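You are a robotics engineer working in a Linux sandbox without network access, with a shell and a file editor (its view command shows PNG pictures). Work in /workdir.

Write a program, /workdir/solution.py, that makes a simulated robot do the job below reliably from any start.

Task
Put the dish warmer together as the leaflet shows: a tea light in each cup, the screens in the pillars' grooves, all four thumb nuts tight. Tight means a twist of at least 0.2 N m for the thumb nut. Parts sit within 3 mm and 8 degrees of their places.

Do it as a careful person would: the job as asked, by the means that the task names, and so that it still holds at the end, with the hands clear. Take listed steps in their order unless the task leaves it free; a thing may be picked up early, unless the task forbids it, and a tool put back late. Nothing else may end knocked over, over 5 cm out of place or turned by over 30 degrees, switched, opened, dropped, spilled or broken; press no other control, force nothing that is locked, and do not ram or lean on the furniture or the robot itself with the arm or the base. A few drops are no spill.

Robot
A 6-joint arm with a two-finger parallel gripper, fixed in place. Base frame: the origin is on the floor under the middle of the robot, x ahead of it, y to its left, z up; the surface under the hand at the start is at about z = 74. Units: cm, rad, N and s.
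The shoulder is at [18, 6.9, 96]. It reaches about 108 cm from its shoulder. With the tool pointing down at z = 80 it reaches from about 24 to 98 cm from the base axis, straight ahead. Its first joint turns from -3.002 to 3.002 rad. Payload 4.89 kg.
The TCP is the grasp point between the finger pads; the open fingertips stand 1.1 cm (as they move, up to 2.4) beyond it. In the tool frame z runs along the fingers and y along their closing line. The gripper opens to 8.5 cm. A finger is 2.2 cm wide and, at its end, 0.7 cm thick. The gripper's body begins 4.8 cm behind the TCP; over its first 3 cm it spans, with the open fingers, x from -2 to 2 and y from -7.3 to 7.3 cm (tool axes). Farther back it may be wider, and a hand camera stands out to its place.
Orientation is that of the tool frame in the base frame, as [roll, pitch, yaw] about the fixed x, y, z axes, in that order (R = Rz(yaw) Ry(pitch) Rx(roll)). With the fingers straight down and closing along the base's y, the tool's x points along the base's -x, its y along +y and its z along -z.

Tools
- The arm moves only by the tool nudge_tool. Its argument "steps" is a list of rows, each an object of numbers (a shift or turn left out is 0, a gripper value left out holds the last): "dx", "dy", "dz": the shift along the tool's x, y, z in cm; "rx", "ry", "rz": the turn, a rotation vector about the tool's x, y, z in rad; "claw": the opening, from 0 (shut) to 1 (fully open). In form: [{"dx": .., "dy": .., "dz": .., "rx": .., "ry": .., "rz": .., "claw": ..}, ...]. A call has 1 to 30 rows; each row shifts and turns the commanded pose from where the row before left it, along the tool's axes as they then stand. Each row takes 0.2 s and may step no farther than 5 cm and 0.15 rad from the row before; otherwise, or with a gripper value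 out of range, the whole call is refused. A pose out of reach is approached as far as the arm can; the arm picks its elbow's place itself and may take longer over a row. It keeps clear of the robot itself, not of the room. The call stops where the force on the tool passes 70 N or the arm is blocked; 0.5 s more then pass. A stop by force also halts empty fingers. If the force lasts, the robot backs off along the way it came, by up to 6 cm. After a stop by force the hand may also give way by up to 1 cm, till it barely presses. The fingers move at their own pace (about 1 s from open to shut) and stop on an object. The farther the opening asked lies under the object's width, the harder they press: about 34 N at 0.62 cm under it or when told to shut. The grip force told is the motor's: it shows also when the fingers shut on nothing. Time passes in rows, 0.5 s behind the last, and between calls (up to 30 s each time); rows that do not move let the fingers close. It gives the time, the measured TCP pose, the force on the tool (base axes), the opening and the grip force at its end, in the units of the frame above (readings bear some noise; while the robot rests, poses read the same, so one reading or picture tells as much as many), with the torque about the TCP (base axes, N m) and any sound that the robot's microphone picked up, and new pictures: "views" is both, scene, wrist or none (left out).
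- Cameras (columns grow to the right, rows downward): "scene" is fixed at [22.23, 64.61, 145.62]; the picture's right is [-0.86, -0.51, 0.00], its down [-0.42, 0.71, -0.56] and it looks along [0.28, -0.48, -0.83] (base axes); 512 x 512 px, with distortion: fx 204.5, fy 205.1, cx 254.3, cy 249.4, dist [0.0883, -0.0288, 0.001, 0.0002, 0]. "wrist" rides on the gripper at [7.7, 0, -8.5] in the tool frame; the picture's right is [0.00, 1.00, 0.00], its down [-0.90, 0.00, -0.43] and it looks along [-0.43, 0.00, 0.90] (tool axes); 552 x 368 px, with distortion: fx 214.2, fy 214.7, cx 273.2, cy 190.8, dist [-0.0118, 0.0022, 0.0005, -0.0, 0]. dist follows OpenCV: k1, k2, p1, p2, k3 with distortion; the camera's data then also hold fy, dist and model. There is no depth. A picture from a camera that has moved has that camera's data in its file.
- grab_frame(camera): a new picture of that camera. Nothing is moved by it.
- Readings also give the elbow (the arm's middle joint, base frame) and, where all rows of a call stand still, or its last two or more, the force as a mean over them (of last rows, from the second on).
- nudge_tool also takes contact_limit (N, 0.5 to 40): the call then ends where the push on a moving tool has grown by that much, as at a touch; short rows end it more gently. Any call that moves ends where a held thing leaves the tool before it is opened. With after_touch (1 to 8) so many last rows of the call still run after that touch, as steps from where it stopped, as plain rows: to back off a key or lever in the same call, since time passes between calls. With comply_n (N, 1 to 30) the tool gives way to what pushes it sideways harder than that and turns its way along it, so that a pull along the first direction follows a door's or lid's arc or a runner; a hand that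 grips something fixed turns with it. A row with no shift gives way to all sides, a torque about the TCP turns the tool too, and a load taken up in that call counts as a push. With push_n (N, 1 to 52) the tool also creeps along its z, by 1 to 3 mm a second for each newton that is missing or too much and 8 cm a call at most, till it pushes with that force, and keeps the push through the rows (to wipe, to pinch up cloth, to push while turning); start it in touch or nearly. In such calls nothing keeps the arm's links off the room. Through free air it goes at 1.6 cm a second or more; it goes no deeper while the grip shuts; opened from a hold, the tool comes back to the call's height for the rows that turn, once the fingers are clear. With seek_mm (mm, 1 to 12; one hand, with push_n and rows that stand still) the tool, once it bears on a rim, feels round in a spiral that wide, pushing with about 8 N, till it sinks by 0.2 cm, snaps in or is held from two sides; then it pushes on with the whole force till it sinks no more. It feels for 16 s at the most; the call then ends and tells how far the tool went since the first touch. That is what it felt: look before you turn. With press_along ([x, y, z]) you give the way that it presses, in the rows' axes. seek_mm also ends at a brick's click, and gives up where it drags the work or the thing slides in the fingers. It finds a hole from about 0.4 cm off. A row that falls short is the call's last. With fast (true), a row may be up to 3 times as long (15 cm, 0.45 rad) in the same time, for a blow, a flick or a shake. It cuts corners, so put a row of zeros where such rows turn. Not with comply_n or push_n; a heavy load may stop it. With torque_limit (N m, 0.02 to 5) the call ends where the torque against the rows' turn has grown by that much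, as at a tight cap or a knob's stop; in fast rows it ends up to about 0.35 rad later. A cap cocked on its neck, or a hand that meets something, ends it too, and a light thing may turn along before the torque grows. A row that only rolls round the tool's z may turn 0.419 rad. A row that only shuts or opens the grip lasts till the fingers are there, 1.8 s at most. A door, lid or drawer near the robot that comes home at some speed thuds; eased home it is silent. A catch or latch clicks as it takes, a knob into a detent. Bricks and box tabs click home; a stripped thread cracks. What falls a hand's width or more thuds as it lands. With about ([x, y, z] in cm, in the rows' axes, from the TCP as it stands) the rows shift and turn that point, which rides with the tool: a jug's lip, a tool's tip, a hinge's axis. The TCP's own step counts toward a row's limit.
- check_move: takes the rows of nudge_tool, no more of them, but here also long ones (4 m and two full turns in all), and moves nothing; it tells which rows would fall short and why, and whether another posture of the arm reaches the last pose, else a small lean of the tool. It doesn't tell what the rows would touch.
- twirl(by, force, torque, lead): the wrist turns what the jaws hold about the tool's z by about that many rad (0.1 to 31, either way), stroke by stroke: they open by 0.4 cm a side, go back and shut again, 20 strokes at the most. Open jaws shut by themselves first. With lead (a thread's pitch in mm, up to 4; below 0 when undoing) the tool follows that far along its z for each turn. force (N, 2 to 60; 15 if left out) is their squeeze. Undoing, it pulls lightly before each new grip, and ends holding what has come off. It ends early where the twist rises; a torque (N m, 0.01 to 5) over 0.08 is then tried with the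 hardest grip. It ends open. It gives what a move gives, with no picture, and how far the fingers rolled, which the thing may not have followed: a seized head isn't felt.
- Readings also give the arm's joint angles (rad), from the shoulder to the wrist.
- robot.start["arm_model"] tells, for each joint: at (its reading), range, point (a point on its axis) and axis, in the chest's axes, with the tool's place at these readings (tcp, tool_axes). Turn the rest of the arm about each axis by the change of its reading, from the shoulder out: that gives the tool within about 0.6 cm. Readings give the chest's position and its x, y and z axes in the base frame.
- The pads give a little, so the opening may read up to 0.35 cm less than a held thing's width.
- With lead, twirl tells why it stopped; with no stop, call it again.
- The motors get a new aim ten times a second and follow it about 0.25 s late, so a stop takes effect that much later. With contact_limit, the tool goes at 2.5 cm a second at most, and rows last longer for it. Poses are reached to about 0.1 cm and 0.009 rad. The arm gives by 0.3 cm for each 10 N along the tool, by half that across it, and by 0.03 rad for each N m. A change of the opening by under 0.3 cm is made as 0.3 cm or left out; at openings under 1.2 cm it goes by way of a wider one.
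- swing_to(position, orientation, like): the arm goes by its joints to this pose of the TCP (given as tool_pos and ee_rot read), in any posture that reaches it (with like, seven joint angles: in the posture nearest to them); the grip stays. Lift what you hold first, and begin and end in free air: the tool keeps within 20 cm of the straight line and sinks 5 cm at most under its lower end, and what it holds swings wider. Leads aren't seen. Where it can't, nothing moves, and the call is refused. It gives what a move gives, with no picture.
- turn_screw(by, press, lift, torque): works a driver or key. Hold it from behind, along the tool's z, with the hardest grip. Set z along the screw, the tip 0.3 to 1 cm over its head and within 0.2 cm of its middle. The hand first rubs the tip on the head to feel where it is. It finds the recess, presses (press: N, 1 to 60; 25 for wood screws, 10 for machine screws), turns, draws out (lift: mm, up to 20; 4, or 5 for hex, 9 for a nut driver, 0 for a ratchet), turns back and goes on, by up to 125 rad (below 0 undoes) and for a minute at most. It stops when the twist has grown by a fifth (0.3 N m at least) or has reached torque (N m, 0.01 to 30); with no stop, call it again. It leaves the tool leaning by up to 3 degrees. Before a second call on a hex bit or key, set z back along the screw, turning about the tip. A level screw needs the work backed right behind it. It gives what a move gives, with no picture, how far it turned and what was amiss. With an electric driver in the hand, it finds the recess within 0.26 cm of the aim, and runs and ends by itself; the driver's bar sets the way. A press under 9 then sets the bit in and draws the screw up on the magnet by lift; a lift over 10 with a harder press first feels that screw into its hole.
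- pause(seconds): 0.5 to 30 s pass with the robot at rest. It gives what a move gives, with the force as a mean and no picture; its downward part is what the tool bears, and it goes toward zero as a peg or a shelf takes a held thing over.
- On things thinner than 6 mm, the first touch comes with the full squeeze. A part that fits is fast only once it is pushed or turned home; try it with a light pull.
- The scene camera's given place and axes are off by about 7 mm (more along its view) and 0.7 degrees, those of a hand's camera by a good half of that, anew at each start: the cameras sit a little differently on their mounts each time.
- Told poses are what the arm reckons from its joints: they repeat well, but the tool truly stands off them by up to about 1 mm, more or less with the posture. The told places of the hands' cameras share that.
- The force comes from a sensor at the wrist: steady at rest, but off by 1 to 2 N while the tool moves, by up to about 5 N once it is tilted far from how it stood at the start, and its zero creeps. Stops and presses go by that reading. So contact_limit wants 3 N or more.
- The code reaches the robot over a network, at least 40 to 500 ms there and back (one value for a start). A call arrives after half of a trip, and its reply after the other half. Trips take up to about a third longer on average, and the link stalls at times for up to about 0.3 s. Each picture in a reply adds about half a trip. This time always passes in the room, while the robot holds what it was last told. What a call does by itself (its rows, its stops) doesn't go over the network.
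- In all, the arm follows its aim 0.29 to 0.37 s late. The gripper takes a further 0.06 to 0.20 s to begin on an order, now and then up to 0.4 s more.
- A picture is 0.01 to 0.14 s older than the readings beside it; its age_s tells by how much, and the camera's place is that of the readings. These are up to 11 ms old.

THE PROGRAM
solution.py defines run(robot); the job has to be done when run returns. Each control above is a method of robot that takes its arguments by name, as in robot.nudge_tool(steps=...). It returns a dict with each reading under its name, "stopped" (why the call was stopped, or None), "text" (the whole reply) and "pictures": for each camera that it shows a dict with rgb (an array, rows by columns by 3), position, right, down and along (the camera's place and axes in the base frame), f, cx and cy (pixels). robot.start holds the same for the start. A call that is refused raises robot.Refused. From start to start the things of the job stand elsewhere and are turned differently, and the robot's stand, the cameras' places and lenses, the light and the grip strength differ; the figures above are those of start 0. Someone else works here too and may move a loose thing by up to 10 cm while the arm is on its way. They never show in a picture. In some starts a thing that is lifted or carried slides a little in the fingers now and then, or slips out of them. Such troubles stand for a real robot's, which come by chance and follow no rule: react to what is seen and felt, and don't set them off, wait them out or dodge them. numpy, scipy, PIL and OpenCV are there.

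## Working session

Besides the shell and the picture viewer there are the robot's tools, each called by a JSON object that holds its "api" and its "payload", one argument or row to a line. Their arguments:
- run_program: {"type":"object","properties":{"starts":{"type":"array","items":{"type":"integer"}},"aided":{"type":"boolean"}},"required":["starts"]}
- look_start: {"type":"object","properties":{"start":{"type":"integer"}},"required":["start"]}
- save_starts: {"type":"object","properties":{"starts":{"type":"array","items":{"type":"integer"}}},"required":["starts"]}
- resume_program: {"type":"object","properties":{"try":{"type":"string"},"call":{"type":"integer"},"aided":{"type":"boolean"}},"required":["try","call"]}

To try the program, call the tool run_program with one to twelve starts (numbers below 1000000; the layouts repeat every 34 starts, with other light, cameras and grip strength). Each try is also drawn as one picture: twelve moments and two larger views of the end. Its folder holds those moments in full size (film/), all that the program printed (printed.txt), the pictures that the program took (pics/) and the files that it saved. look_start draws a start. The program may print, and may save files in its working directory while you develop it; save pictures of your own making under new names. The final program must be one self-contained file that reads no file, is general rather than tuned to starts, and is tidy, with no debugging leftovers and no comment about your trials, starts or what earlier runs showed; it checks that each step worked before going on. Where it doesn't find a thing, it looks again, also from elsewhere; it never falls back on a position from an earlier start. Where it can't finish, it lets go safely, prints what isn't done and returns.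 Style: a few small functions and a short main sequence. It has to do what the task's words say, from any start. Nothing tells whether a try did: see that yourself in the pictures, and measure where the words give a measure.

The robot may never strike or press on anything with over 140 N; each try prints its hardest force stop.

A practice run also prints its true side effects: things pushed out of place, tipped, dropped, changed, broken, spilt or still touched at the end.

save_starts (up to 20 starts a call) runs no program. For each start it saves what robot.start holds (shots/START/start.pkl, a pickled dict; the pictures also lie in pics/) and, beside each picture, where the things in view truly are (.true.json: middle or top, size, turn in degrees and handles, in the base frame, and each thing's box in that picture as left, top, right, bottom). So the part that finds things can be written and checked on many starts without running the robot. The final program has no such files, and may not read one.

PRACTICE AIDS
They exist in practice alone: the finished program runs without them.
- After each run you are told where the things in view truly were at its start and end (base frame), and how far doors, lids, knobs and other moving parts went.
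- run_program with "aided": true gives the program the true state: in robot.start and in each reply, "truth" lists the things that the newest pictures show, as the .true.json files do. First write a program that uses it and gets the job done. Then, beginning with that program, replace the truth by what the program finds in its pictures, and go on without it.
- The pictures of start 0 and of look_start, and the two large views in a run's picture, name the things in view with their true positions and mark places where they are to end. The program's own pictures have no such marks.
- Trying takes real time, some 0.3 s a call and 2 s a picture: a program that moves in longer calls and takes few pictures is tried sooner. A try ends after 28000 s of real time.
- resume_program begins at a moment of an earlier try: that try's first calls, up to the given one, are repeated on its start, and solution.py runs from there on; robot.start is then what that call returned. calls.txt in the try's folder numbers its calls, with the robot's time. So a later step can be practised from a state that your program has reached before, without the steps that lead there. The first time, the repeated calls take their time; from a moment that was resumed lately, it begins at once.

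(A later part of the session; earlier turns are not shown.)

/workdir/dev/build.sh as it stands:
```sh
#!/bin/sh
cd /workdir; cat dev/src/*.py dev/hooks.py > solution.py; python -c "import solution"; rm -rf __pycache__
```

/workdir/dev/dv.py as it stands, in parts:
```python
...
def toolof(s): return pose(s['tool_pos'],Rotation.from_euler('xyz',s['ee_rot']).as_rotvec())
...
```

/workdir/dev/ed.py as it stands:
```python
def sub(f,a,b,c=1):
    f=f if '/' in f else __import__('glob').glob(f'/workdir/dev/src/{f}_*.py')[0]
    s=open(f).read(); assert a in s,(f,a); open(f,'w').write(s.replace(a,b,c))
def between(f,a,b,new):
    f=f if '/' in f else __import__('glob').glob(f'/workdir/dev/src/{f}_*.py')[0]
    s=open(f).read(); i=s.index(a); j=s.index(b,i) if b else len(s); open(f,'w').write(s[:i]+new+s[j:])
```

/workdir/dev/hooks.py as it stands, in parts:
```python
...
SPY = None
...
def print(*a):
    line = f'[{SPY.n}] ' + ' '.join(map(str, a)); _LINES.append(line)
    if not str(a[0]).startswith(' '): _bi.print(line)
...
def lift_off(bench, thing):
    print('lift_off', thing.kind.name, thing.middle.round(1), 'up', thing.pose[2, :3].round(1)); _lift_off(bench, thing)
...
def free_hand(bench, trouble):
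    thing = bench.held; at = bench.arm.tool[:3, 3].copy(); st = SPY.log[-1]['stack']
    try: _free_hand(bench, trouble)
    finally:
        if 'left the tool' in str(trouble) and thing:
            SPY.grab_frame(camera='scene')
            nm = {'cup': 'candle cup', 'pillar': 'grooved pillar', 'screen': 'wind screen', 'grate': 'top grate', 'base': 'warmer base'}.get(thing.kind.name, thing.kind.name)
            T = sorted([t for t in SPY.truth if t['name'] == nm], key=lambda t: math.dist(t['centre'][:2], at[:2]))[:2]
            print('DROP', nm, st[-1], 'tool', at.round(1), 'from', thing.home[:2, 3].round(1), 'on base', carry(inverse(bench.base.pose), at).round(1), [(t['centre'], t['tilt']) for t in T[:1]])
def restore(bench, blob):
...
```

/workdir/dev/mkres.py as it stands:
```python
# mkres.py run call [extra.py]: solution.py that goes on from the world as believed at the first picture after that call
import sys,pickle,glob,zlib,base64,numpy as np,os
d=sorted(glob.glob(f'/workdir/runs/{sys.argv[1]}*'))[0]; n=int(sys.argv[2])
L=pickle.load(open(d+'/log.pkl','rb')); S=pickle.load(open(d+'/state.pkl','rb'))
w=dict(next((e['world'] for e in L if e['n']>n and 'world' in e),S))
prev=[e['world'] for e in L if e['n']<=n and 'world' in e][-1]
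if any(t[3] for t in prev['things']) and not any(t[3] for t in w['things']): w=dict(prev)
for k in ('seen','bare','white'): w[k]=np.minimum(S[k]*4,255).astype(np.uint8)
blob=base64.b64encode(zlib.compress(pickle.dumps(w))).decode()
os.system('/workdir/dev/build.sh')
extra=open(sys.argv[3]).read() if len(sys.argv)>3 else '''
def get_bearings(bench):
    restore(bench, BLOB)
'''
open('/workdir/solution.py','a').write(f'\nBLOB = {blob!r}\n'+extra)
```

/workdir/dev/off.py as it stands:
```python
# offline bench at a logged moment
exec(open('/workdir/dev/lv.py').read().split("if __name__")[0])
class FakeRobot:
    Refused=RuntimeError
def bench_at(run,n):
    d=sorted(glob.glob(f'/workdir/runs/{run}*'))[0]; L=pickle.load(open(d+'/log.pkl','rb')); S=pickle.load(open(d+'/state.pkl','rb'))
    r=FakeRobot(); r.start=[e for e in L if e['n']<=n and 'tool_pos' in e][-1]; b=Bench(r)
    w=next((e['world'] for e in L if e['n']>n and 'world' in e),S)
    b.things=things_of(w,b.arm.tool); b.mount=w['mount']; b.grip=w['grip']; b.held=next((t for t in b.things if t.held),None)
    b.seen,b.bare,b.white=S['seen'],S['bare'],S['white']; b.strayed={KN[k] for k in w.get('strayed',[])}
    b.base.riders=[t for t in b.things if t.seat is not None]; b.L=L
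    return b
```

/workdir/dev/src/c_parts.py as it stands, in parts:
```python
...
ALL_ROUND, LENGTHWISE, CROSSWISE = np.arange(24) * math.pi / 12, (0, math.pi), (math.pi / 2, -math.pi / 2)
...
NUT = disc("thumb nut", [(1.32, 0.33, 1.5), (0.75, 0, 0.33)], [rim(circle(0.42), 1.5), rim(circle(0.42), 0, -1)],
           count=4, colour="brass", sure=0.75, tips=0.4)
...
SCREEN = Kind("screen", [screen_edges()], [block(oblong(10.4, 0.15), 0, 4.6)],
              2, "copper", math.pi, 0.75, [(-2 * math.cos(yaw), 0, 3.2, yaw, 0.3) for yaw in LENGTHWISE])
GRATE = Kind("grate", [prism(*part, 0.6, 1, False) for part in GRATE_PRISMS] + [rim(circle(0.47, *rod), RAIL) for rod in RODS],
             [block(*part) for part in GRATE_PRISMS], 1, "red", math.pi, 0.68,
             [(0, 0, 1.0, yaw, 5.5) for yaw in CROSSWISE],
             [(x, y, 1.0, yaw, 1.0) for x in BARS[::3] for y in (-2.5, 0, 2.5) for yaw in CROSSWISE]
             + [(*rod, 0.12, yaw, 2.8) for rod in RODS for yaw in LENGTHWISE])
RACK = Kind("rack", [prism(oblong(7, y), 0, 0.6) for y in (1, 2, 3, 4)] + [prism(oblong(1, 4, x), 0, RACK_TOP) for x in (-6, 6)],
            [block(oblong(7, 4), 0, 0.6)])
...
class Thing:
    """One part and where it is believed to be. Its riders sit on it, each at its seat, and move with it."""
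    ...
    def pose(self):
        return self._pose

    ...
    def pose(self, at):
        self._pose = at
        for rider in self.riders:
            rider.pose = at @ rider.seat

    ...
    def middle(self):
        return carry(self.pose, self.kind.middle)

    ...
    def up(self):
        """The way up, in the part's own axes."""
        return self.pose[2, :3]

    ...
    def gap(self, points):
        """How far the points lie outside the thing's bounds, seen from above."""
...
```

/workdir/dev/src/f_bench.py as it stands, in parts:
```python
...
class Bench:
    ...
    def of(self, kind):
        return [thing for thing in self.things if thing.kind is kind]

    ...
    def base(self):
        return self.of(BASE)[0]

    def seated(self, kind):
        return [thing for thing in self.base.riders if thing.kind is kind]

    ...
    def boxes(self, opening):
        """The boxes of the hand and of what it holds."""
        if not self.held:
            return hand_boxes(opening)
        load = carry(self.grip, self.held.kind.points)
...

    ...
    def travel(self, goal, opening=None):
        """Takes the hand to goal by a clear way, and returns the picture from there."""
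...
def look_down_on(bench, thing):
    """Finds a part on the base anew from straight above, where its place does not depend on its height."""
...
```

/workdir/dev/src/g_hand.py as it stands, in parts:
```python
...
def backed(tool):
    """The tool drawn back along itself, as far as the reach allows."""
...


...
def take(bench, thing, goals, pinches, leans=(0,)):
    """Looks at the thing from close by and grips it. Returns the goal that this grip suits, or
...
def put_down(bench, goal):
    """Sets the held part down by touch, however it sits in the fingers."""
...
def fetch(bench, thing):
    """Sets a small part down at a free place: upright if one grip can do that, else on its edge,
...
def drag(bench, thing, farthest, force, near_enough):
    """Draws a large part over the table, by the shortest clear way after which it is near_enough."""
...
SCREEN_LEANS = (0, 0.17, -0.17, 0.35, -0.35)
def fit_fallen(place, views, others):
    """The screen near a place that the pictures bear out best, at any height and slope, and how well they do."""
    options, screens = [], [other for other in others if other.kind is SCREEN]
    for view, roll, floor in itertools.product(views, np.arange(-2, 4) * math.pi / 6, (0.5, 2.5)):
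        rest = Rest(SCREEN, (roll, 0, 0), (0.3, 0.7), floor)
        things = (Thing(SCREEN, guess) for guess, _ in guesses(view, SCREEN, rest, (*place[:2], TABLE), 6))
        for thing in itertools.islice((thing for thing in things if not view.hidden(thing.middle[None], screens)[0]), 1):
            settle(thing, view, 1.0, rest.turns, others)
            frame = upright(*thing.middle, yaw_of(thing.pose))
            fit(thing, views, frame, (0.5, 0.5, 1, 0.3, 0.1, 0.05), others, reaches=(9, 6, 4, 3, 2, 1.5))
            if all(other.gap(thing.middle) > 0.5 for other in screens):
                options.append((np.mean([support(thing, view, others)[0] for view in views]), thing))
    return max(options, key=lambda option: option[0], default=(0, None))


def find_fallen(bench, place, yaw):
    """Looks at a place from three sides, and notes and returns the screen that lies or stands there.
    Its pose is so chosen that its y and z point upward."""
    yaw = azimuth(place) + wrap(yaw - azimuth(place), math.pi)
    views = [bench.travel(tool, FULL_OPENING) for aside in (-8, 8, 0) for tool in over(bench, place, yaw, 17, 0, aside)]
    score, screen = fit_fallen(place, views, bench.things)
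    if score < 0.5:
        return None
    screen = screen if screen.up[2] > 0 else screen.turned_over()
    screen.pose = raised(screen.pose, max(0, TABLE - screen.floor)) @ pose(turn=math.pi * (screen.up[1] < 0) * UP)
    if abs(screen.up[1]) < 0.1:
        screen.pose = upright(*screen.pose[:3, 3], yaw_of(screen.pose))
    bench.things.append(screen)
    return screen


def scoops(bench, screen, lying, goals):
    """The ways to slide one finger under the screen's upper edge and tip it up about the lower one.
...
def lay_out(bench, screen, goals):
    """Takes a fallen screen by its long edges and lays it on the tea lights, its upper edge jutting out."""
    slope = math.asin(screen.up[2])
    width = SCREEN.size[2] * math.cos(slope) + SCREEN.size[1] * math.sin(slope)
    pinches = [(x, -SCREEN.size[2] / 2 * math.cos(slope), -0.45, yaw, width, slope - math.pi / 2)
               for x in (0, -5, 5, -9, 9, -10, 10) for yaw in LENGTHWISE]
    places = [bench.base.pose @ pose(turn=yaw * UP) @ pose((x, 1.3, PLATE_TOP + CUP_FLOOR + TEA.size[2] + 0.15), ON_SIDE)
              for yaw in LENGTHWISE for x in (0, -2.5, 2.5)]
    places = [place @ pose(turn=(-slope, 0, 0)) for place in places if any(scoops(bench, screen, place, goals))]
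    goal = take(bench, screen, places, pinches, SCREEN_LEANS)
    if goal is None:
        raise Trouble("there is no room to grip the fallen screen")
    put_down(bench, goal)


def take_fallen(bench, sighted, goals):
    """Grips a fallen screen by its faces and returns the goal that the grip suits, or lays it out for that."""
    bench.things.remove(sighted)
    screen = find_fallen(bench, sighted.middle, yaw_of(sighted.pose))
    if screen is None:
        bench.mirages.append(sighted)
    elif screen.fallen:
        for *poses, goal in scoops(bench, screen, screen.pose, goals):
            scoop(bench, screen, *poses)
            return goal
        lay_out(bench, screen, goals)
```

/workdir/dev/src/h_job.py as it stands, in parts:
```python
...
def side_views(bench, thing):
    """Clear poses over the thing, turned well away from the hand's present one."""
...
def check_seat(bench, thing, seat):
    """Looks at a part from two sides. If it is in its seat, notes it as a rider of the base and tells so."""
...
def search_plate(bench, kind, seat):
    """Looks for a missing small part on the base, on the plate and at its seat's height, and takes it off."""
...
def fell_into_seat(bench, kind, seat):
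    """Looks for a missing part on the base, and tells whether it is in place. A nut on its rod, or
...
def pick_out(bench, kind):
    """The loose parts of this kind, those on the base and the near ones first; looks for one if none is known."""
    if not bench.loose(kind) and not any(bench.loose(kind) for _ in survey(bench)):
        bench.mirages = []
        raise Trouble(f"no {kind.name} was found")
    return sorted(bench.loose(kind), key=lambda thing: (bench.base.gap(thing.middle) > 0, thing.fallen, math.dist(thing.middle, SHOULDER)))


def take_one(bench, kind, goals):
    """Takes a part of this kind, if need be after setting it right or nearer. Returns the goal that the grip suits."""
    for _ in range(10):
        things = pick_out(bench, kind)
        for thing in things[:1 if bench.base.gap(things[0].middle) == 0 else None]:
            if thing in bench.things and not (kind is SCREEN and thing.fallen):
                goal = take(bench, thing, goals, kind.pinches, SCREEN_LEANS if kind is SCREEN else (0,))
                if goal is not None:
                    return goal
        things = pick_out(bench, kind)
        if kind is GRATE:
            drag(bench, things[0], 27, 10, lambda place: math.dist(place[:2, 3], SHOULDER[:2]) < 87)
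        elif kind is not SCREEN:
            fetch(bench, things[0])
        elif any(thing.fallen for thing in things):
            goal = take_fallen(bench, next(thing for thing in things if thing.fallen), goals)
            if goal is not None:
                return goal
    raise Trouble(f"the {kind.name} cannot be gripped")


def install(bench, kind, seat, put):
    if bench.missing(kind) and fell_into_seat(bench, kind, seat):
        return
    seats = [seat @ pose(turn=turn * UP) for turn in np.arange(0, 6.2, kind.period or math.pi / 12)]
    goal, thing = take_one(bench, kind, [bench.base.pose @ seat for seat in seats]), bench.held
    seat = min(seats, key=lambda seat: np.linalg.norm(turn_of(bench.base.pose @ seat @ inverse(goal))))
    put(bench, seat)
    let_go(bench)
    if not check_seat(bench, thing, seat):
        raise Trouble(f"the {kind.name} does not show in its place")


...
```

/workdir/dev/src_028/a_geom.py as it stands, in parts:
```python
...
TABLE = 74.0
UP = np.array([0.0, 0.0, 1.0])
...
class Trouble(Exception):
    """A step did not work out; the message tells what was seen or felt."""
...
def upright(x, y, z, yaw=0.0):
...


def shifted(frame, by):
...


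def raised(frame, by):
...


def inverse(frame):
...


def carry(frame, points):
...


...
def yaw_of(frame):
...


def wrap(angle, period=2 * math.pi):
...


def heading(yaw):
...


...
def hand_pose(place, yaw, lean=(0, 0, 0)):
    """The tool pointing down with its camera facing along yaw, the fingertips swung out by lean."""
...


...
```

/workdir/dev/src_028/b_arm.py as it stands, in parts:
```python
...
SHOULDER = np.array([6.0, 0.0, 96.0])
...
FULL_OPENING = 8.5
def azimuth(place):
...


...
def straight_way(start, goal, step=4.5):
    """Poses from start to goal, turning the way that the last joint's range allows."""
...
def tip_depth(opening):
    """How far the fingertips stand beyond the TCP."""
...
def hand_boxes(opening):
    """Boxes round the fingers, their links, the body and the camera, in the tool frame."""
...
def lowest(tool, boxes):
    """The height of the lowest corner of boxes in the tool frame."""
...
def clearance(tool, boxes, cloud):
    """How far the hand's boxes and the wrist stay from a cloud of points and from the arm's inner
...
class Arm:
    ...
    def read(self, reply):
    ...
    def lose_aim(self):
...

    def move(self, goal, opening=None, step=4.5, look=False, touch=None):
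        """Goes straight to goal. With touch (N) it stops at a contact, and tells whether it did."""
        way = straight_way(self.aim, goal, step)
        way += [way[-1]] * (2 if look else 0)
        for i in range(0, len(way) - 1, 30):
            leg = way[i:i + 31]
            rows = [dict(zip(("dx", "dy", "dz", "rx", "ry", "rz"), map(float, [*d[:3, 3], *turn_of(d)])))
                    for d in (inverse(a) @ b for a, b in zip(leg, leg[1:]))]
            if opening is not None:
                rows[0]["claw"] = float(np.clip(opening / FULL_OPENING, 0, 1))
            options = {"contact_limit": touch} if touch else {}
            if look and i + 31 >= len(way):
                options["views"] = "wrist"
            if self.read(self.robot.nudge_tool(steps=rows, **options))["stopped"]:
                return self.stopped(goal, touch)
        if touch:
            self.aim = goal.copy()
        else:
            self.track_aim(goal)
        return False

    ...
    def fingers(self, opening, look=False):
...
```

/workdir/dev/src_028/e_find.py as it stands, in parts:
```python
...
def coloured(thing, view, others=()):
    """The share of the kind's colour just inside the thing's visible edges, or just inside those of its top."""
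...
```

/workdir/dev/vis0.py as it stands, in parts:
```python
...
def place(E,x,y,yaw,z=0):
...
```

```bash
cd /workdir && cat > dev/chaos_screen.py <<'E'

# ---- development only: screens are dropped on purpose
SEED, DROPS, STOP = 0, 2, True
_rng = None; _dropped = {}
def truth(tag):
    if SPY.truth:
        SPY.grab_frame(camera='scene')
        print(tag, [(carry(inverse(SPY.bench.base.pose), t['centre']).round(1).tolist(), t['tilt'], round(math.degrees(wrap(math.radians(t['yaw']) - yaw_of(SPY.bench.base.pose), math.pi)))) for t in SPY.truth if t['name'] == 'wind screen'])
_bring = bring
def bring(bench, seat, entry):
    global _rng
    if _rng is None: _rng = np.random.default_rng(int(abs(bench.base.middle[0]) * 100) + SEED)
    key = len(bench.base.riders); arm = bench.arm; rng = _rng
    if bench.held.kind is SCREEN and _dropped.get(key, 0) < DROPS:
        _dropped[key] = _dropped.get(key, 0) + 1
        arm.move(raised(arm.aim, 3), step=1.5)
        if _dropped[key] > 1: truth('GOT')
        u = rng.random()
        if u < 0.3: arm.move(shifted(arm.aim, (*rng.uniform(-0.3, 0.3, 2), 0)))
        elif u < 0.5: arm.move(raised(arm.aim, rng.uniform(2, 9)))
        else:
            arm.move(raised(arm.aim, max(0, TABLE + 11 - lowest(arm.aim, bench.boxes(1)))))
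            way = straight_way(arm.aim, raised(bench.base.pose @ seat @ inverse(bench.grip), 14), 1)
            arm.move(way[int(rng.uniform(0, 1) * len(way))])
        print('drop from', carry(inverse(bench.base.pose), arm.aim[:3, 3]).round(1))
        arm.fingers(1.0); SPY.pause(seconds=1.5); truth('fell')
        raise Trouble('the held thing left the tool (test)')
    return _bring(bench, seat, entry)
_ff = find_fallen
def find_fallen(bench, *a):
    s = _ff(bench, *a); print('measured', s and (carry(inverse(bench.base.pose), s.middle).round(2), s.up.round(2))); return s
_lo = lay_out
def lay_out(*a): print('lay_out'); _lo(*a); truth('laid')
_sc = scoop
def scoop(*a): print('scoop'); _sc(*a)
_ns = next_step
def next_step(bench):
    return None if STOP and bench.calibrated and len(bench.seated(SCREEN)) == 2 else _ns(bench)
E
cat > dev/res_screen.py <<'E'
def get_bearings(bench):
    restore(bench, BLOB)
E
cat dev/chaos_screen.py >> dev/res_screen.py; python3 dev/mkres.py 028_start49 188 dev/res_screen.py; python3 -c "import solution"; sed -n 186,190p runs/028_start49/calls.txt | cut -c1-150
```

```text
186 442.9 s nudge_tool
187 445.0 s nudge_tool
188 448.5 s nudge_tool
189 451.1 s nudge_tool
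190 452.6 s nudge_tool
```

{"api": "resume_program", "payload": {
  "try": "028_start49",
  "call": 188,
  "aided": true
}}

```text
start 49: the program ran to its end; ended at 792 s after 143 calls; force stops 0; side effects: none; picture: runs/030_start49/film.png
truly, at the start (base frame, cm): warmer base middle [67.4, -27.6, 78.5], turned -111.0 degrees; candle cup middle [44.5, -62.1, 74.7], turned 130.0 degrees; tea light middle [77.6, -64.6, 74.9], turned 79.0 degrees; candle cup middle [48.0, -44.7, 74.7], turned -78.0 degrees; tea light middle [84.1, -35.4, 74.9], turned -50.0 degrees; candle cup middle [60.8, -57.5, 74.7], turned 53.0 degrees; tea light middle [28.5, -40.8, 74.9], turned -141.0 degrees; grooved pillar middle [53.3, -52.2, 77.1], turned 149.0 degrees; grooved pillar middle [46.5, -35.5, 77.1], turned 175.0 degrees; grooved pillar middle [61.5, -66.7, 77.1], turned -155.0 degrees; grooved pillar middle [57.1, -72.2, 77.1], turned -143.0 degrees; wind screen middle [94.1, -17.6, 76.9], turned -45.0 degrees; wind screen middle [90.5, -21.2, 76.9], turned -45.0 degrees; top grate middle [111.1, -10.2, 75.1], turned 147.0 degrees; thumb nut middle [34.4, -61.4, 74.7], turned -1.0 degrees; thumb nut middle [64.5, -52.9, 74.7], turned -52.0 degrees
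truly, at the end (base frame, cm): warmer base middle [67.4, -27.6, 78.5], turned -111.0 degrees; candle cup middle [67.4, -27.6, 75.9], turned 124.0 degrees; tea light middle [70.0, -21.3, 76.6], turned 154.0 degrees; candle cup middle [65.0, -33.9, 75.9], turned -160.0 degrees; tea light middle [67.4, -27.7, 76.6], turned -57.0 degrees; candle cup middle [69.9, -21.4, 75.9], turned -149.0 degrees; tea light middle [65.0, -33.8, 76.6], turned 167.0 degrees; grooved pillar middle [76.5, -19.2, 78.3], turned -114.0 degrees; grooved pillar middle [66.4, -15.2, 78.3], turned -112.0 degrees; grooved pillar middle [58.4, -36.1, 78.3], turned 69.0 degrees; grooved pillar middle [68.5, -39.9, 78.3], turned 69.0 degrees; wind screen middle [72.5, -29.6, 77.5], turned -111.0 degrees; wind screen middle [75.3, -31.8, 75.0], turned -107.0 degrees; top grate middle [111.1, -10.2, 75.1], turned 147.0 degrees; thumb nut middle [34.4, -61.4, 74.7], turned -1.0 degrees; thumb nut middle [64.5, -52.9, 74.7], turned -52.0 degrees
[7] drop from [ 15.1 -17.2   9.2]
[10] fell [([18.9, -21.3, 2.9], 0, 66), ([14.2, -19.2, 2.9], 0, 66)]
[10] Trouble: the held thing left the tool (test).
[14] DROP wind screen truth tool [ 88.9 -19.7  83.2] from [ 90.5 -21.1] on base [ 15.1 -17.3   9.2] [([90.5, -21.2, 76.9], 0)]
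[25] measured (array([ 13.96, -19.08,   2.94]), array([0.  , 0.17, 0.98]))
[31] GOT [([18.9, -21.3, 2.9], 0, 66), ([13.9, -19.2, 5.9], 10, 66)]
[33] drop from [ 2.7 -6.  20.7]
[36] fell [([18.9, -21.3, 2.9], 0, 66), ([-1.1, -8.8, 1.0], 106, 4)]
[36] Trouble: the held thing left the tool (test).
[40] DROP wind screen truth tool [ 74.  -27.2  94.7] from [ 90.3 -21.4] on base [ 2.7 -6.  20.7] [([75.3, -31.8, 75.0], 106)]
[51] measured (array([-1.09, -8.83,  1.04]), array([-0.03,  0.96,  0.27]))
[83] measured (array([-0.62, -6.17,  3.71]), array([0.  , 0.33, 0.94]))
[83] Trouble: the screen cannot be gripped.
[89] Trouble: the screen cannot be gripped.
[95] Trouble: the screen cannot be gripped.
[101] Trouble: the screen cannot be gripped.
[107] Trouble: the screen cannot be gripped.
[113] Trouble: the screen cannot be gripped.
[119] Trouble: the screen cannot be gripped.
[125] Trouble: the screen cannot be gripped.
[131] Trouble: the screen cannot be gripped.
[137] Trouble: the screen cannot be gripped.
[143] Not in place: 1 x grate, 1 x screen, 4 x thumb nut
cpu 51 seated 11
```

```bash
cd /workdir && python3 dev/lv.py 030_start49 3 0.95 23-25 49-51 81-83
```

```text
(no output)
```

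View /workdir/dev/out/a.jpg

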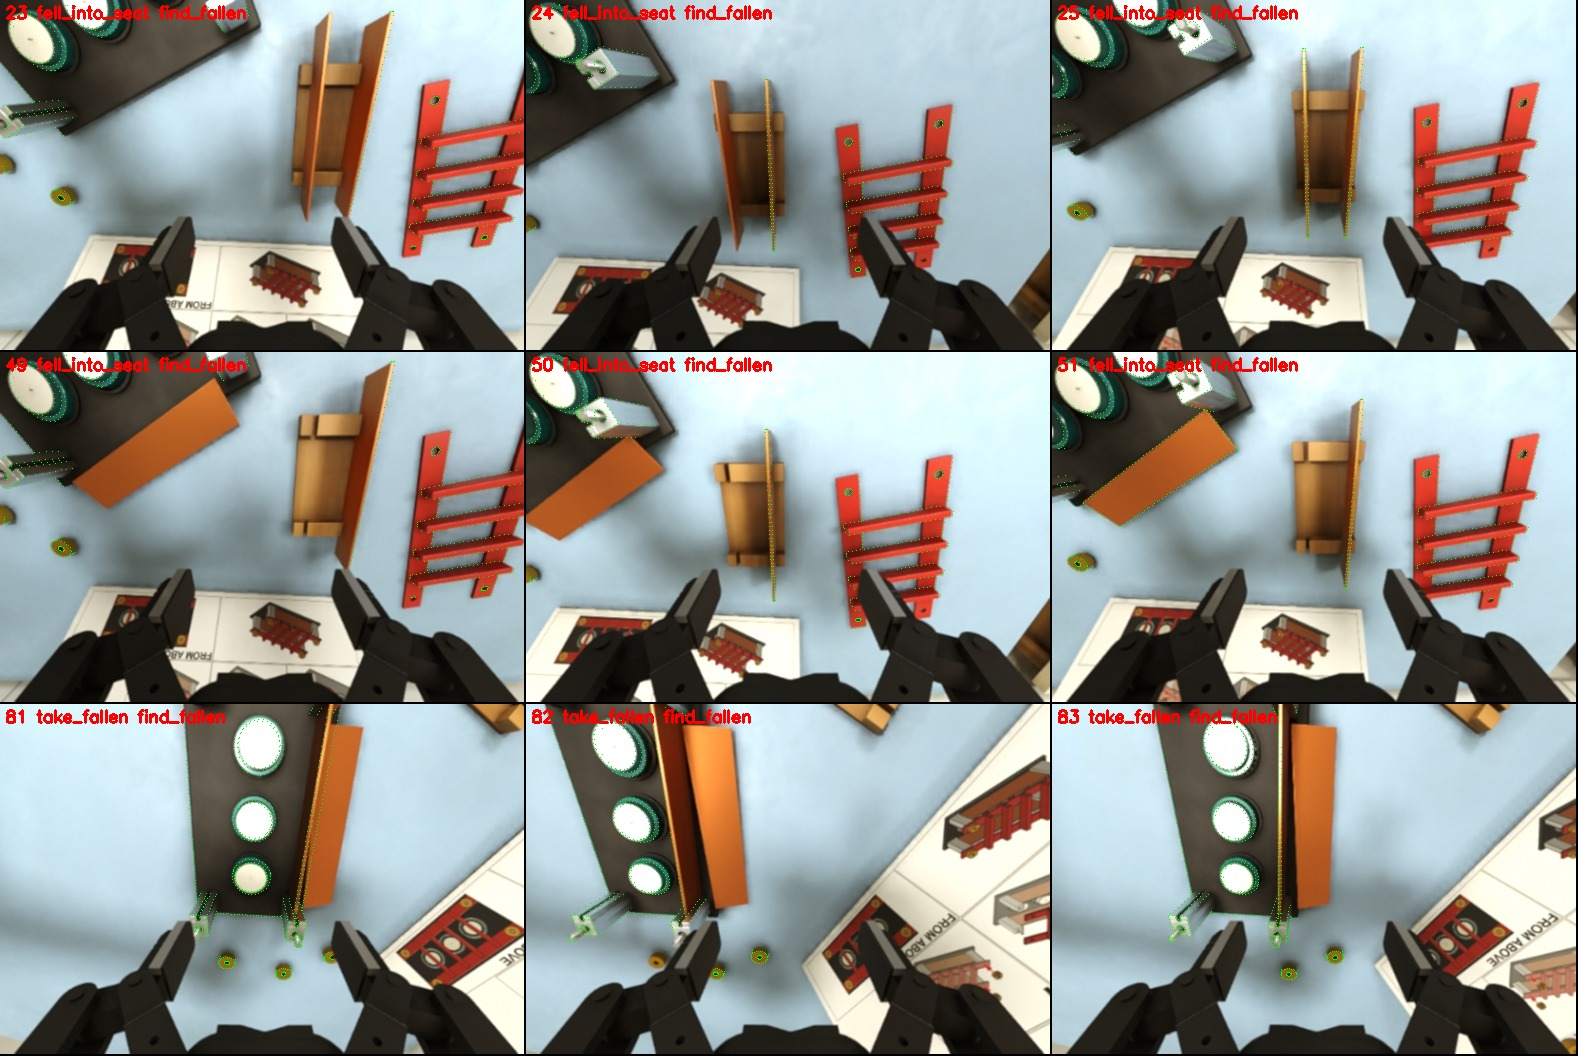

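```bash
cd /workdir && python3 - <<'E'
import sys; sys.path.insert(0,'dev')
from ed import *
sub('g','''            if all(other.gap(thing.middle) > 0.5 for other in screens):
''','''            top = thing.middle + thing.pose[:3, 2] * np.sign(thing.up[2]) * SCREEN.middle[2]
            if all(np.linalg.norm(other.points - top, axis=1).min() > 0.6 for other in screens):
''')
sub('g','''    if abs(screen.up[1]) < 0.1:
        screen.pose = upright(*screen.pose[:3, 3], yaw_of(screen.pose))
''','''    if not screen.fallen:
        screen.pose = upright(*carry(screen.pose, SCREEN.size[2] * UP) - SCREEN.size[2] * UP, yaw_of(screen.pose))
''')
sub('g','''    goal = take(bench, screen, places, pinches, SCREEN_LEANS)
    if goal is None:
        raise Trouble("there is no room to grip the fallen screen")
    put_down(bench, goal)
''','''    goal = take(bench, screen, places, pinches, SCREEN_LEANS)
    if goal is not None:
        put_down(bench, goal)
    return goal is not None
''')
sub('g','''    """Takes a fallen screen by its long edges and lays it on the tea lights, its upper edge jutting out."""''','''    """Takes a fallen screen by its long edges and lays it on the tea lights, its upper edge jutting out.
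    Tells whether there was room for that."""''')
between('g','def take_fallen(',None,'''def shove(bench, screen):
    """Draws a fallen screen to where it has more room, with the shut fingers pressed on it."""
    cloud, arm = bench.cloud(screen), bench.arm
    ways = [6 * heading(yaw) for yaw in ALL_ROUND]
    ways.sort(key=lambda way: sum((screen.gap(cloud - share * way) < room).sum() for share, room in ((0.3, 0.1), (0.6, 0.1), (1, 2))))
    for way, lean, yaw in itertools.product(ways[:6], (0, 0.3), ALL_ROUND[::2]):
        tool = hand_pose(screen.middle, yaw, lean * heading(azimuth(screen.middle))) @ pose((0, 0, -tip_depth(0)))
        if all(clearance(at, hand_boxes(0), cloud) > 0.3 for at in (backed(tool), tool, shifted(tool, way))):
            bench.travel(backed(tool), 0)
            arm.move(tool @ pose((0, 0, 0.5)), step=1, touch=4)
            arm.move(shifted(arm.aim, way), step=0.5, push=7)
            arm.move(backed(arm.aim))
            screen.pose = shifted(screen.pose, way)
            return
    raise Trouble("there is no room for the hand at the fallen screen")


def take_fallen(bench, screen, goals):
    """Grips a fallen screen by its faces, if need be after laying it out for that. Returns the goal
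    that the grip suits, or None where it is not there or there is no room at it."""
    for _ in range(3):
        bench.things.remove(screen)
        sighted, screen = screen, find_fallen(bench, screen.middle, yaw_of(screen.pose))
        if screen is None:
            return bench.mirages.append(sighted)
        for *poses, goal in scoops(bench, screen, screen.pose, goals):
            scoop(bench, screen, *poses)
            return goal
        if not lay_out(bench, screen, goals):
            return None


''')
between('h','def take_one(','def install(','''def take_one(bench, kind, goals):
    """Takes a part of this kind, if need be after setting it right or nearer. Returns the goal that the grip suits."""
    for _ in range(10):
        things = pick_out(bench, kind)
        for thing in things[:1 if bench.base.gap(things[0].middle) == 0 else None]:
            if thing not in bench.things:
                continue
            if kind is SCREEN and thing.fallen:
                goal = take_fallen(bench, thing, goals)
            else:
                goal = take(bench, thing, goals, kind.pinches, SCREEN_LEANS if kind is SCREEN else (0,))
            if goal is not None:
                return goal
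        thing = pick_out(bench, kind)[0]
        if kind is GRATE:
            drag(bench, thing, 27, 10, lambda place: math.dist(place[:2, 3], SHOULDER[:2]) < 87)
        elif kind is not SCREEN:
            fetch(bench, thing)
        elif thing.fallen:
            shove(bench, thing)
    raise Trouble(f"the {kind.name} cannot be gripped")


''')
sub('h','''(bench.base.gap(thing.middle) > 0, thing.fallen, math.dist''','''(bench.base.gap(thing.middle) > 0, not thing.fallen, math.dist''')
sub('b','''    def move(self, goal, opening=None, step=4.5, look=False, touch=None):
        """Goes straight to goal. With touch (N) it stops at a contact, and tells whether it did."""''','''    def move(self, goal, opening=None, step=4.5, look=False, touch=None, push=None):
        """Goes straight to goal. With touch (N) it stops at a contact, and tells whether it did.
        With push (N) it keeps pressing along the fingers on the way."""''')
sub('b','''            options = {"contact_limit": touch} if touch else {}''','''            options = {"contact_limit": touch} if touch else {"push_n": push} if push else {}''')
sub('b','''        if touch:
            self.aim = goal.copy()
        else:''','''        if touch:
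            self.aim = goal.copy()
        elif push:
            self.lose_aim()
        else:''')
E
sed -i 's/^_sc = scoop/_sh = shove\ndef shove(*a): print("shove"); _sh(*a); truth("shoved")\n_sc = scoop/; s/def lay_out(\*a): print(.lay_out.); _lo(\*a); truth(.laid.)/def lay_out(*a): r = _lo(*a); truth(f"laid {r}"); return r/' dev/chaos_screen.py
mk() { (echo "def get_bearings(bench):
    restore(bench, BLOB)"; cat dev/chaos_screen.py) > dev/res_screen.py; }; mk; python3 dev/mkres.py 028_start49 188 dev/res_screen.py; python3 -c "import solution"
```

```text
(no output)
```

{"api": "resume_program", "payload": {
  "try": "028_start49",
  "call": 188,
  "aided": true
}}

```text
start 49: the program ran to its end; ended at 1412 s after 385 calls; force stops 0; side effects: none; picture: runs/031_start49/film.png
truly, at the start (base frame, cm): warmer base middle [67.4, -27.6, 78.5], turned -111.0 degrees; candle cup middle [44.5, -62.1, 74.7], turned 130.0 degrees; tea light middle [77.6, -64.6, 74.9], turned 79.0 degrees; candle cup middle [48.0, -44.7, 74.7], turned -78.0 degrees; tea light middle [84.1, -35.4, 74.9], turned -50.0 degrees; candle cup middle [60.8, -57.5, 74.7], turned 53.0 degrees; tea light middle [28.5, -40.8, 74.9], turned -141.0 degrees; grooved pillar middle [53.3, -52.2, 77.1], turned 149.0 degrees; grooved pillar middle [46.5, -35.5, 77.1], turned 175.0 degrees; grooved pillar middle [61.5, -66.7, 77.1], turned -155.0 degrees; grooved pillar middle [57.1, -72.2, 77.1], turned -143.0 degrees; wind screen middle [94.1, -17.6, 76.9], turned -45.0 degrees; wind screen middle [90.5, -21.2, 76.9], turned -45.0 degrees; top grate middle [111.1, -10.2, 75.1], turned 147.0 degrees; thumb nut middle [34.4, -61.4, 74.7], turned -1.0 degrees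; thumb nut middle [64.5, -52.9, 74.7], turned -52.0 degrees
truly, at the end (base frame, cm): warmer base middle [67.4, -27.6, 78.5], turned -111.0 degrees; candle cup middle [67.4, -27.6, 75.9], turned 124.0 degrees; tea light middle [70.0, -21.3, 76.6], turned 154.0 degrees; candle cup middle [65.0, -33.9, 75.9], turned -160.0 degrees; tea light middle [67.4, -27.7, 76.6], turned -57.0 degrees; candle cup middle [69.9, -21.4, 75.9], turned -149.0 degrees; tea light middle [65.0, -33.8, 76.6], turned 167.0 degrees; grooved pillar middle [76.6, -19.1, 78.3], turned -110.0 degrees; grooved pillar middle [66.4, -15.2, 78.3], turned -112.0 degrees; grooved pillar middle [58.4, -36.0, 78.3], turned 69.0 degrees; grooved pillar middle [68.6, -40.0, 78.3], turned 71.0 degrees; wind screen middle [94.2, -17.8, 76.9], turned -44.0 degrees; wind screen middle [74.5, -30.0, 77.5], turned -100.0 degrees; top grate middle [111.1, -10.2, 75.1], turned 147.0 degrees; thumb nut middle [34.4, -61.4, 74.7], turned -1.0 degrees; thumb nut middle [64.5, -52.9, 74.7], turned -52.0 degrees
[7] drop from [ 15.1 -17.3   9.2]
[10] fell [([18.9, -21.3, 2.9], 0, 66), ([14.3, -19.2, 2.9], 0, 66)]
[10] Trouble: the held thing left the tool (test).
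[14] DROP wind screen truth tool [ 89.  -19.8  83.2] from [ 90.5 -21.1] on base [ 15.  -17.3   9.2] [([90.5, -21.1, 76.9], 0)]
[25] measured (array([ 14.39, -19.22,   2.95]), array([0., 0., 1.]))
[31] GOT [([18.9, -21.3, 2.9], 0, 66), ([14.2, -19.2, 5.9], 0, 66)]
[33] drop from [ 2.7 -6.1 20.6]
[36] fell [([18.9, -21.3, 2.9], 0, 66), ([-0.1, -6.2, 3.5], 0, 3)]
[36] Trouble: the held thing left the tool (test).
[40] DROP wind screen truth tool [ 74.  -27.2  94.6] from [ 90.5 -21.1] on base [ 2.7 -6.  20.6] [([73.2, -29.9, 77.5], 0)]
[51] measured None
[87] Trouble: the screen sticks 4.5 cm over its seat.
[104] measured None
[124] Trouble: the screen sticks 3.7 cm over its seat.
[141] measured None
[161] Trouble: the screen sticks 3.7 cm over its seat.
[179] measured None
[206] Trouble: the screen sticks 3.6 cm over its seat.
[224] measured None
[252] Trouble: the screen sticks 3.6 cm over its seat.
[269] measured None
[289] Trouble: the screen sticks 3.6 cm over its seat.
[306] measured None
[329] Trouble: the screen sticks 3.6 cm over its seat.
[347] measured None
[373] Trouble: the screen sticks 3.7 cm over its seat.
[385] Not in place: 1 x grate, 2 x screen, 4 x thumb nut
cpu 146 seated 10
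```

```bash
cd /workdir && python3 - <<'E'
import sys; sys.path.insert(0,'dev')
from ed import *
between('h','def fell_into_seat(','def pick_out(','''def fell_into_seat(bench, kind, seat):
    """Looks for a missing part on the base, and tells whether it is in place. A nut on its rod, or
    a large part that sits amiss, is noted as loose; other parts are taken off."""
    thing = Thing(kind, raised(bench.base.pose @ seat, 0.4 * (kind is NUT)))
    views = (bench.travel(tool, FULL_OPENING) for tool in side_views(bench, thing)[:2])
    shows = any(coloured(thing, view, bench.things) > 0.4 for view in views)
    if shows and kind is not NUT and check_seat(bench, Thing(kind, thing.pose), seat):
        return True
    if kind is SCREEN:
        any(find_fallen(bench, other.middle, yaw_of(other.pose)) for other in (*bench.of(RACK), bench.base))
    elif shows and kind in (NUT, GRATE):
        bench.things.append(thing)
    elif shows:
        lift_off(bench, look_down_on(bench, thing) or thing)
    elif kind is not GRATE:
        search_plate(bench, kind, seat)
    return False


''')
E
cat > dev/rs.sh <<'E'
#!/bin/sh
# rs.sh run call seed drops
cd /workdir; (echo "def get_bearings(bench):
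    restore(bench, BLOB)"; cat dev/chaos_screen.py; echo "SEED, DROPS = $3, $4") > dev/res_screen.py; python3 dev/mkres.py $1 $2 dev/res_screen.py; python3 -c "import solution"
E
chmod +x dev/rs.sh; sed -i "s/        print('DROP', nm/        pass; _ = ('DROP', nm/" dev/hooks.py; grep -n "DROP" dev/hooks.py; sed -i "s/        pass; _ = ('DROP', nm/        'test' in str(trouble) or print('DROP', nm/" dev/hooks.py; dev/rs.sh 028_start49 188 0 2
```

```text
77:            pass; _ = ('DROP', nm, st[-1], 'tool', at.round(1), 'from', thing.home[:2, 3].round(1), 'on base', carry(inverse(bench.base.pose), at).round(1), [(t['centre'], t['tilt']) for t in T[:1]])
```

{"api": "resume_program", "payload": {
  "try": "028_start49",
  "call": 188,
  "aided": true
}}

```text
start 49: the program ran to its end; ended at 1320 s after 269 calls; force stops 0; side effects: none; picture: runs/032_start49/film.png
truly, at the start (base frame, cm): warmer base middle [67.4, -27.6, 78.5], turned -111.0 degrees; candle cup middle [44.5, -62.1, 74.7], turned 130.0 degrees; tea light middle [77.6, -64.6, 74.9], turned 79.0 degrees; candle cup middle [48.0, -44.7, 74.7], turned -78.0 degrees; tea light middle [84.1, -35.4, 74.9], turned -50.0 degrees; candle cup middle [60.8, -57.5, 74.7], turned 53.0 degrees; tea light middle [28.5, -40.8, 74.9], turned -141.0 degrees; grooved pillar middle [53.3, -52.2, 77.1], turned 149.0 degrees; grooved pillar middle [46.5, -35.5, 77.1], turned 175.0 degrees; grooved pillar middle [61.5, -66.7, 77.1], turned -155.0 degrees; grooved pillar middle [57.1, -72.2, 77.1], turned -143.0 degrees; wind screen middle [94.1, -17.6, 76.9], turned -45.0 degrees; wind screen middle [90.5, -21.2, 76.9], turned -45.0 degrees; top grate middle [111.1, -10.2, 75.1],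 turned 147.0 degrees; thumb nut middle [34.4, -61.4, 74.7], turned -1.0 degrees; thumb nut middle [64.5, -52.9, 74.7], turned -52.0 degrees
truly, at the end (base frame, cm): warmer base middle [67.4, -27.6, 78.5], turned -111.0 degrees; candle cup middle [67.4, -27.6, 75.9], turned 124.0 degrees; tea light middle [70.1, -21.4, 76.6], turned 147.0 degrees; candle cup middle [65.0, -33.9, 75.9], turned -161.0 degrees; tea light middle [67.4, -27.7, 76.6], turned -57.0 degrees; candle cup middle [70.0, -21.3, 75.9], turned -147.0 degrees; tea light middle [65.1, -34.0, 76.6], turned 166.0 degrees; grooved pillar middle [76.5, -19.2, 78.3], turned -114.0 degrees; grooved pillar middle [66.3, -15.2, 78.3], turned -114.0 degrees; grooved pillar middle [58.4, -36.1, 78.3], turned 69.0 degrees; grooved pillar middle [68.5, -39.9, 78.3], turned 69.0 degrees; wind screen middle [65.8, -23.6, 76.7], turned 66.0 degrees; wind screen middle [72.5, -29.6, 77.5], turned 69.0 degrees; top grate middle [111.1, -10.2, 75.1], turned 147.0 degrees; thumb nut middle [34.4, -61.4, 74.7], turned -1.0 degrees; thumb nut middle [64.5, -52.9, 74.7], turned -52.0 degrees
0.9 ]))
[59] measured (array([-0.39, -7.14,  3.85]), array([-0.  ,  0.44,  0.9 ]))
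[59] scoop
[88] drop from [ 19.7 -19.4  17.9]
[91] fell [([18.9, -21.1, 2.9], 0, 66), ([-0.0, -5.4, 3.5], 0, 0)]
[91] Trouble: the held thing left the tool (test).
[105] measured (array([ 20.28, -21.69,   3.49]), array([-0.  ,  0.63,  0.78]))
[108] measured (array([ 18.98, -21.13,   2.82]), array([0., 0., 1.]))
[108] scoop
[115] GOT [([19.0, -21.2, 7.4], 0, 66), ([-0.0, -5.4, 3.5], 0, 0)]
[117] drop from [ 0.6  2.5 20.4]
[120] fell [([3.2, 3.0, 2.7], 51, -3), ([-0.0, -5.4, 3.5], 0, 0)]
[120] Trouble: the held thing left the tool (test).
[134] measured None
[137] measured (array([1.66, 5.22, 0.75]), array([-0. ,  1. ,  0.1]))
[140] measured (array([3.27, 3.04, 2.8 ]), array([0.  , 0.75, 0.66]))
[143] Trouble: the fingers met something over the screen.
[152] measured (array([3.27, 3.01, 2.77]), array([-0.01,  0.74,  0.67]))
[156] Trouble: the fingers met something over the screen.
[165] measured (array([3.29, 3.02, 2.76]), array([-0.01,  0.74,  0.67]))
[169] Trouble: the fingers met something over the screen.
[178] measured (array([3.29, 3.03, 2.81]), array([-0.01,  0.74,  0.67]))
[182] Trouble: the fingers met something over the screen.
[191] measured (array([2.25, 5.25, 0.62]), array([0.  , 0.98, 0.19]))
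[192] laid False [([3.2, 3.0, 2.7], 52, -3), ([-0.1, -5.4, 3.5], 0, 0)]
[192] shove
[197] shoved [([3.2, 3.0, 2.7], 52, -3), ([-0.1, -5.4, 3.5], 0, 0)]
[200] measured (array([3.22, 2.93, 2.69]), array([-0.  ,  0.77,  0.64]))
[201] laid False [([3.2, 3.0, 2.7], 52, -3), ([-0.1, -5.4, 3.5], 0, 0)]
[201] shove
[206] shoved [([3.2, 3.0, 2.7], 52, -3), ([-0.1, -5.4, 3.5], 0, 0)]
[209] measured (array([3.23, 3.02, 2.7 ]), array([-0.01,  0.75,  0.66]))
[213] Trouble: the fingers met something over the screen.
[222] measured (array([3.25, 3.03, 2.78]), array([-0.01,  0.75,  0.66]))
[229] Trouble: the looks at the screen do not agree.
[238] measured (array([3.26, 3.03, 2.78]), array([-0.01,  0.74,  0.67]))
[242] Trouble: the fingers met something over the screen.
[251] measured (array([2.78, 5.23, 0.73]), array([0.  , 1.  , 0.09]))
[252] laid False [([3.2, 3.0, 2.7], 52, -3), ([-0.1, -5.4, 3.5], 0, 0)]
[252] shove
[257] shoved [([3.2, 3.0, 2.7], 52, -3), ([-0.1, -5.4, 3.5], 0, 0)]
[260] measured (array([3.25, 3.06, 2.82]), array([-0.  ,  0.75,  0.67]))
[263] Trouble: the fingers met something over the screen.
[269] Not in place: 1 x grate, 1 x screen, 4 x thumb nut
cpu 245 seated 11
```

```bash
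cd /workdir && grep -v "^\[[0-9]*\]  " runs/032_start49/lines.txt | head -12; python3 dev/lv.py 032_start49 3 0.95 57-64 135-137 141-142
```

```text
[7] drop from [ 15.1 -17.2   9.2]
[10] fell [([18.9, -21.3, 2.9], 0, 66), ([14.3, -19.1, 2.9], 0, 66)]
[10] Trouble: the held thing left the tool (test).
[27] measured (array([ 14.38, -19.03,   2.91]), array([0., 0., 1.]))
[33] GOT [([18.9, -21.3, 2.9], 0, 66), ([14.3, -19.1, 5.9], 0, 65)]
[35] drop from [ 2.7 -6.  20.6]
[38] fell [([18.9, -21.3, 2.9], 0, 66), ([-0.9, -6.2, 3.5], 0, 4)]
[38] Trouble: the held thing left the tool (test).
[53] measured None
[56] measured (array([-0.81, -7.28,  3.45]), array([0.04, 0.44, 0.9 ]))
[59] measured (array([-0.39, -7.14,  3.85]), array([-0.  ,  0.44,  0.9 ]))
[59] scoop
```

View /workdir/dev/out/a.jpg

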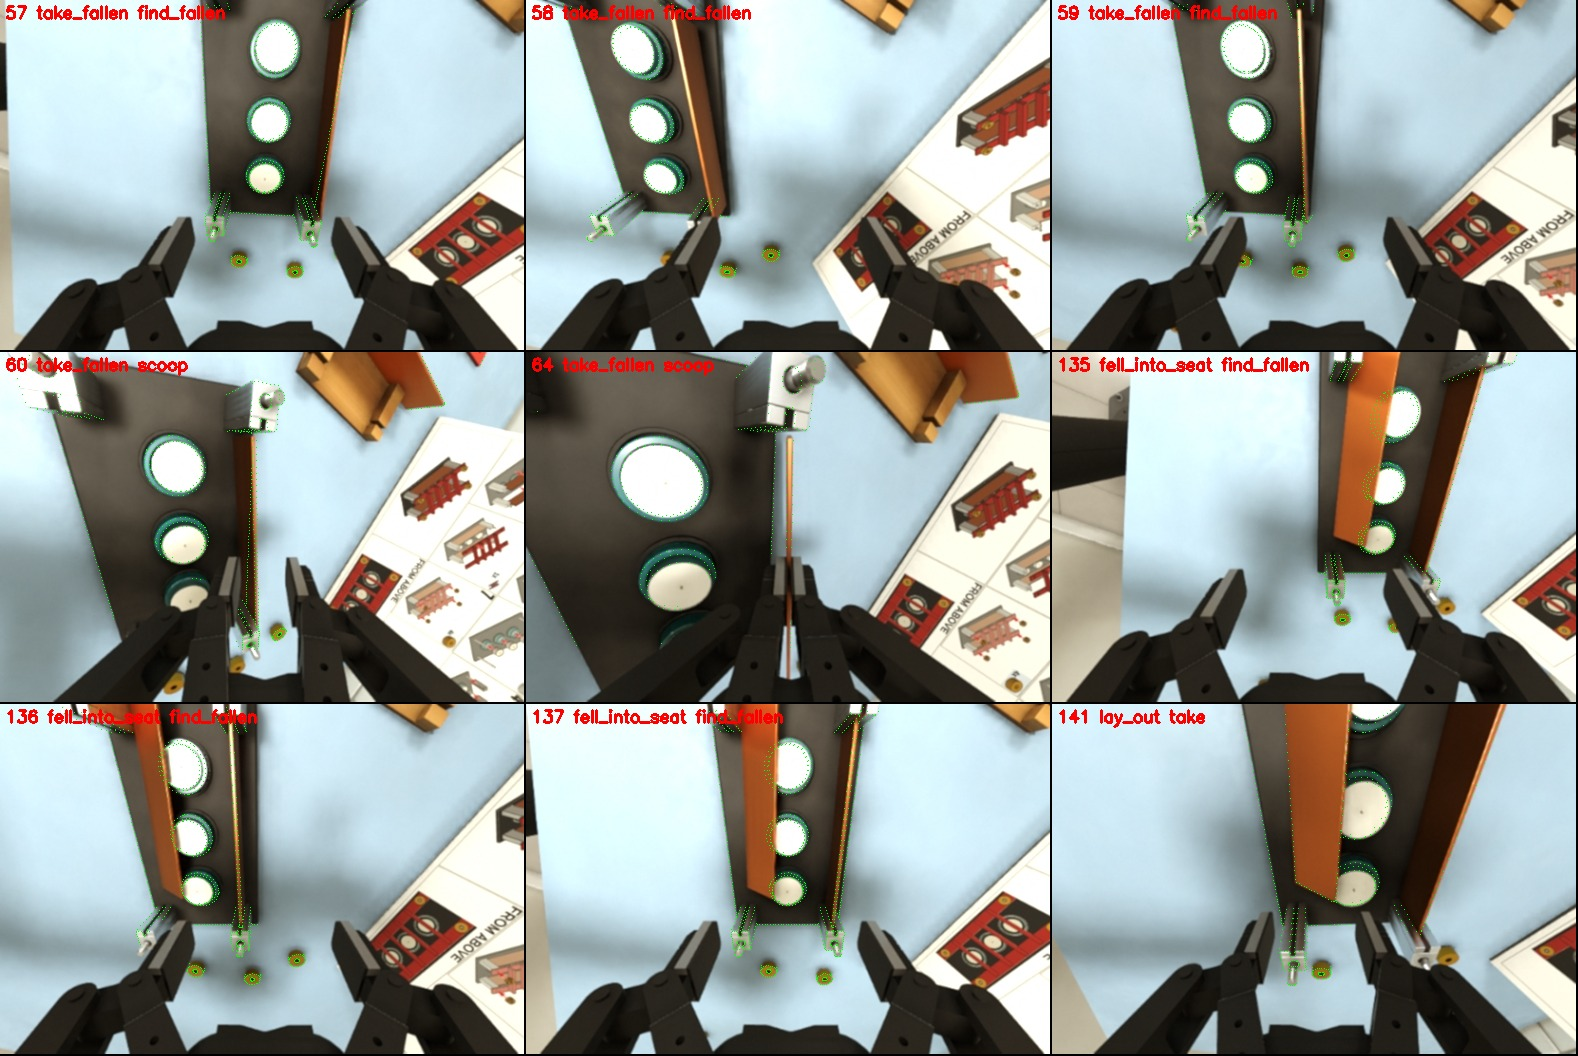

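```bash
cd /workdir && cat > dev/cl.py <<'E'
# cl.py run a b : calls in the base's frame
exec(open('/workdir/dev/off.py').read())
run,a,b=sys.argv[1],int(sys.argv[2]),int(sys.argv[3]); B=bench_at(run,a); I=inverse(B.base.pose)
for e in B.L:
    if a<=e['n']<=b and 'tool_pos' in e:
        T=I@toolof(e); print(e['n'],e['stack'][-2:],len(e['kw'].get('steps',[])),T[:3,3].round(2),'z',T[:3,2].round(2),'y',T[:3,1].round(2),'F',(I[:3,:3]@e['contact_force']).round(1),e['gripper_width'],(e.get('stopped') or '')[:40])
E
python3 dev/cl.py 032_start49 192 206
```

```text
193 ['shove', 'shove'] 11 [ 2.26  5.21 10.  ] z [ 0. -0. -1.] y [0.93 0.36 0.  ] F [ 0.2  0.2 -0.2] 0.0 
194 ['shove', 'shove'] 8 [2.23 5.27 4.48] z [ 0. -0. -1.] y [0.93 0.36 0.  ] F [0.  0.8 0.7] 0.0 stopped in row 7: the force on the tool 
195 ['shove', 'shove'] 13 [ 1.61 11.27  2.41] z [ 0. -0. -1.] y [0.94 0.35 0.  ] F [ 0.2 -0.2 -0.1] 0.0 
196 ['shove', 'shove'] 2 [ 1.6  11.33  9.44] z [ 0. -0. -1.] y [0.94 0.35 0.  ] F [-0.3  0.5 -0.5] 0.0 
198 ['find_fallen', 'find_fallen'] 17 [-1.32 19.16 16.99] z [ 0.  0. -1.] y [ 0.01 -1.   -0.  ] F [-0.1  0.2 -0.3] 8.52 
199 ['find_fallen', 'find_fallen'] 6 [-1.31  3.17 16.96] z [-0.01 -0.   -1.  ] y [-0. -1.  0.] F [-0.   0.3  0.1] 8.52 
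200 ['find_fallen', 'find_fallen'] 4 [-1.31 11.23 17.  ] z [-0.01 -0.   -1.  ] y [-0. -1.  0.] F [-0.3  0.5 -0.6] 8.52 
202 ['shove', 'shove'] 17 [ 3.23  2.93 12.02] z [-0.  0. -1.] y [ 0.93  0.36 -0.  ] F [-0.1  0.7 -0.2] 0.0 
203 ['shove', 'shove'] 8 [3.24 2.93 6.26] z [-0.  0. -1.] y [ 0.93  0.36 -0.  ] F [0.3 1.5 0.8] 0.0 stopped in row 8: the force on the tool 
204 ['shove', 'shove'] 12 [4.14 8.52 3.6 ] z [-0.   -0.01 -1.  ] y [ 0.93  0.36 -0.01] F [-0.8 -4.9  8.7] 0.0 
205 ['shove', 'shove'] 2 [ 4.21  8.84 10.14] z [-0.01 -0.   -1.  ] y [ 0.93  0.36 -0.01] F [-0.3 -0.2 -0.6] 0.0 
```

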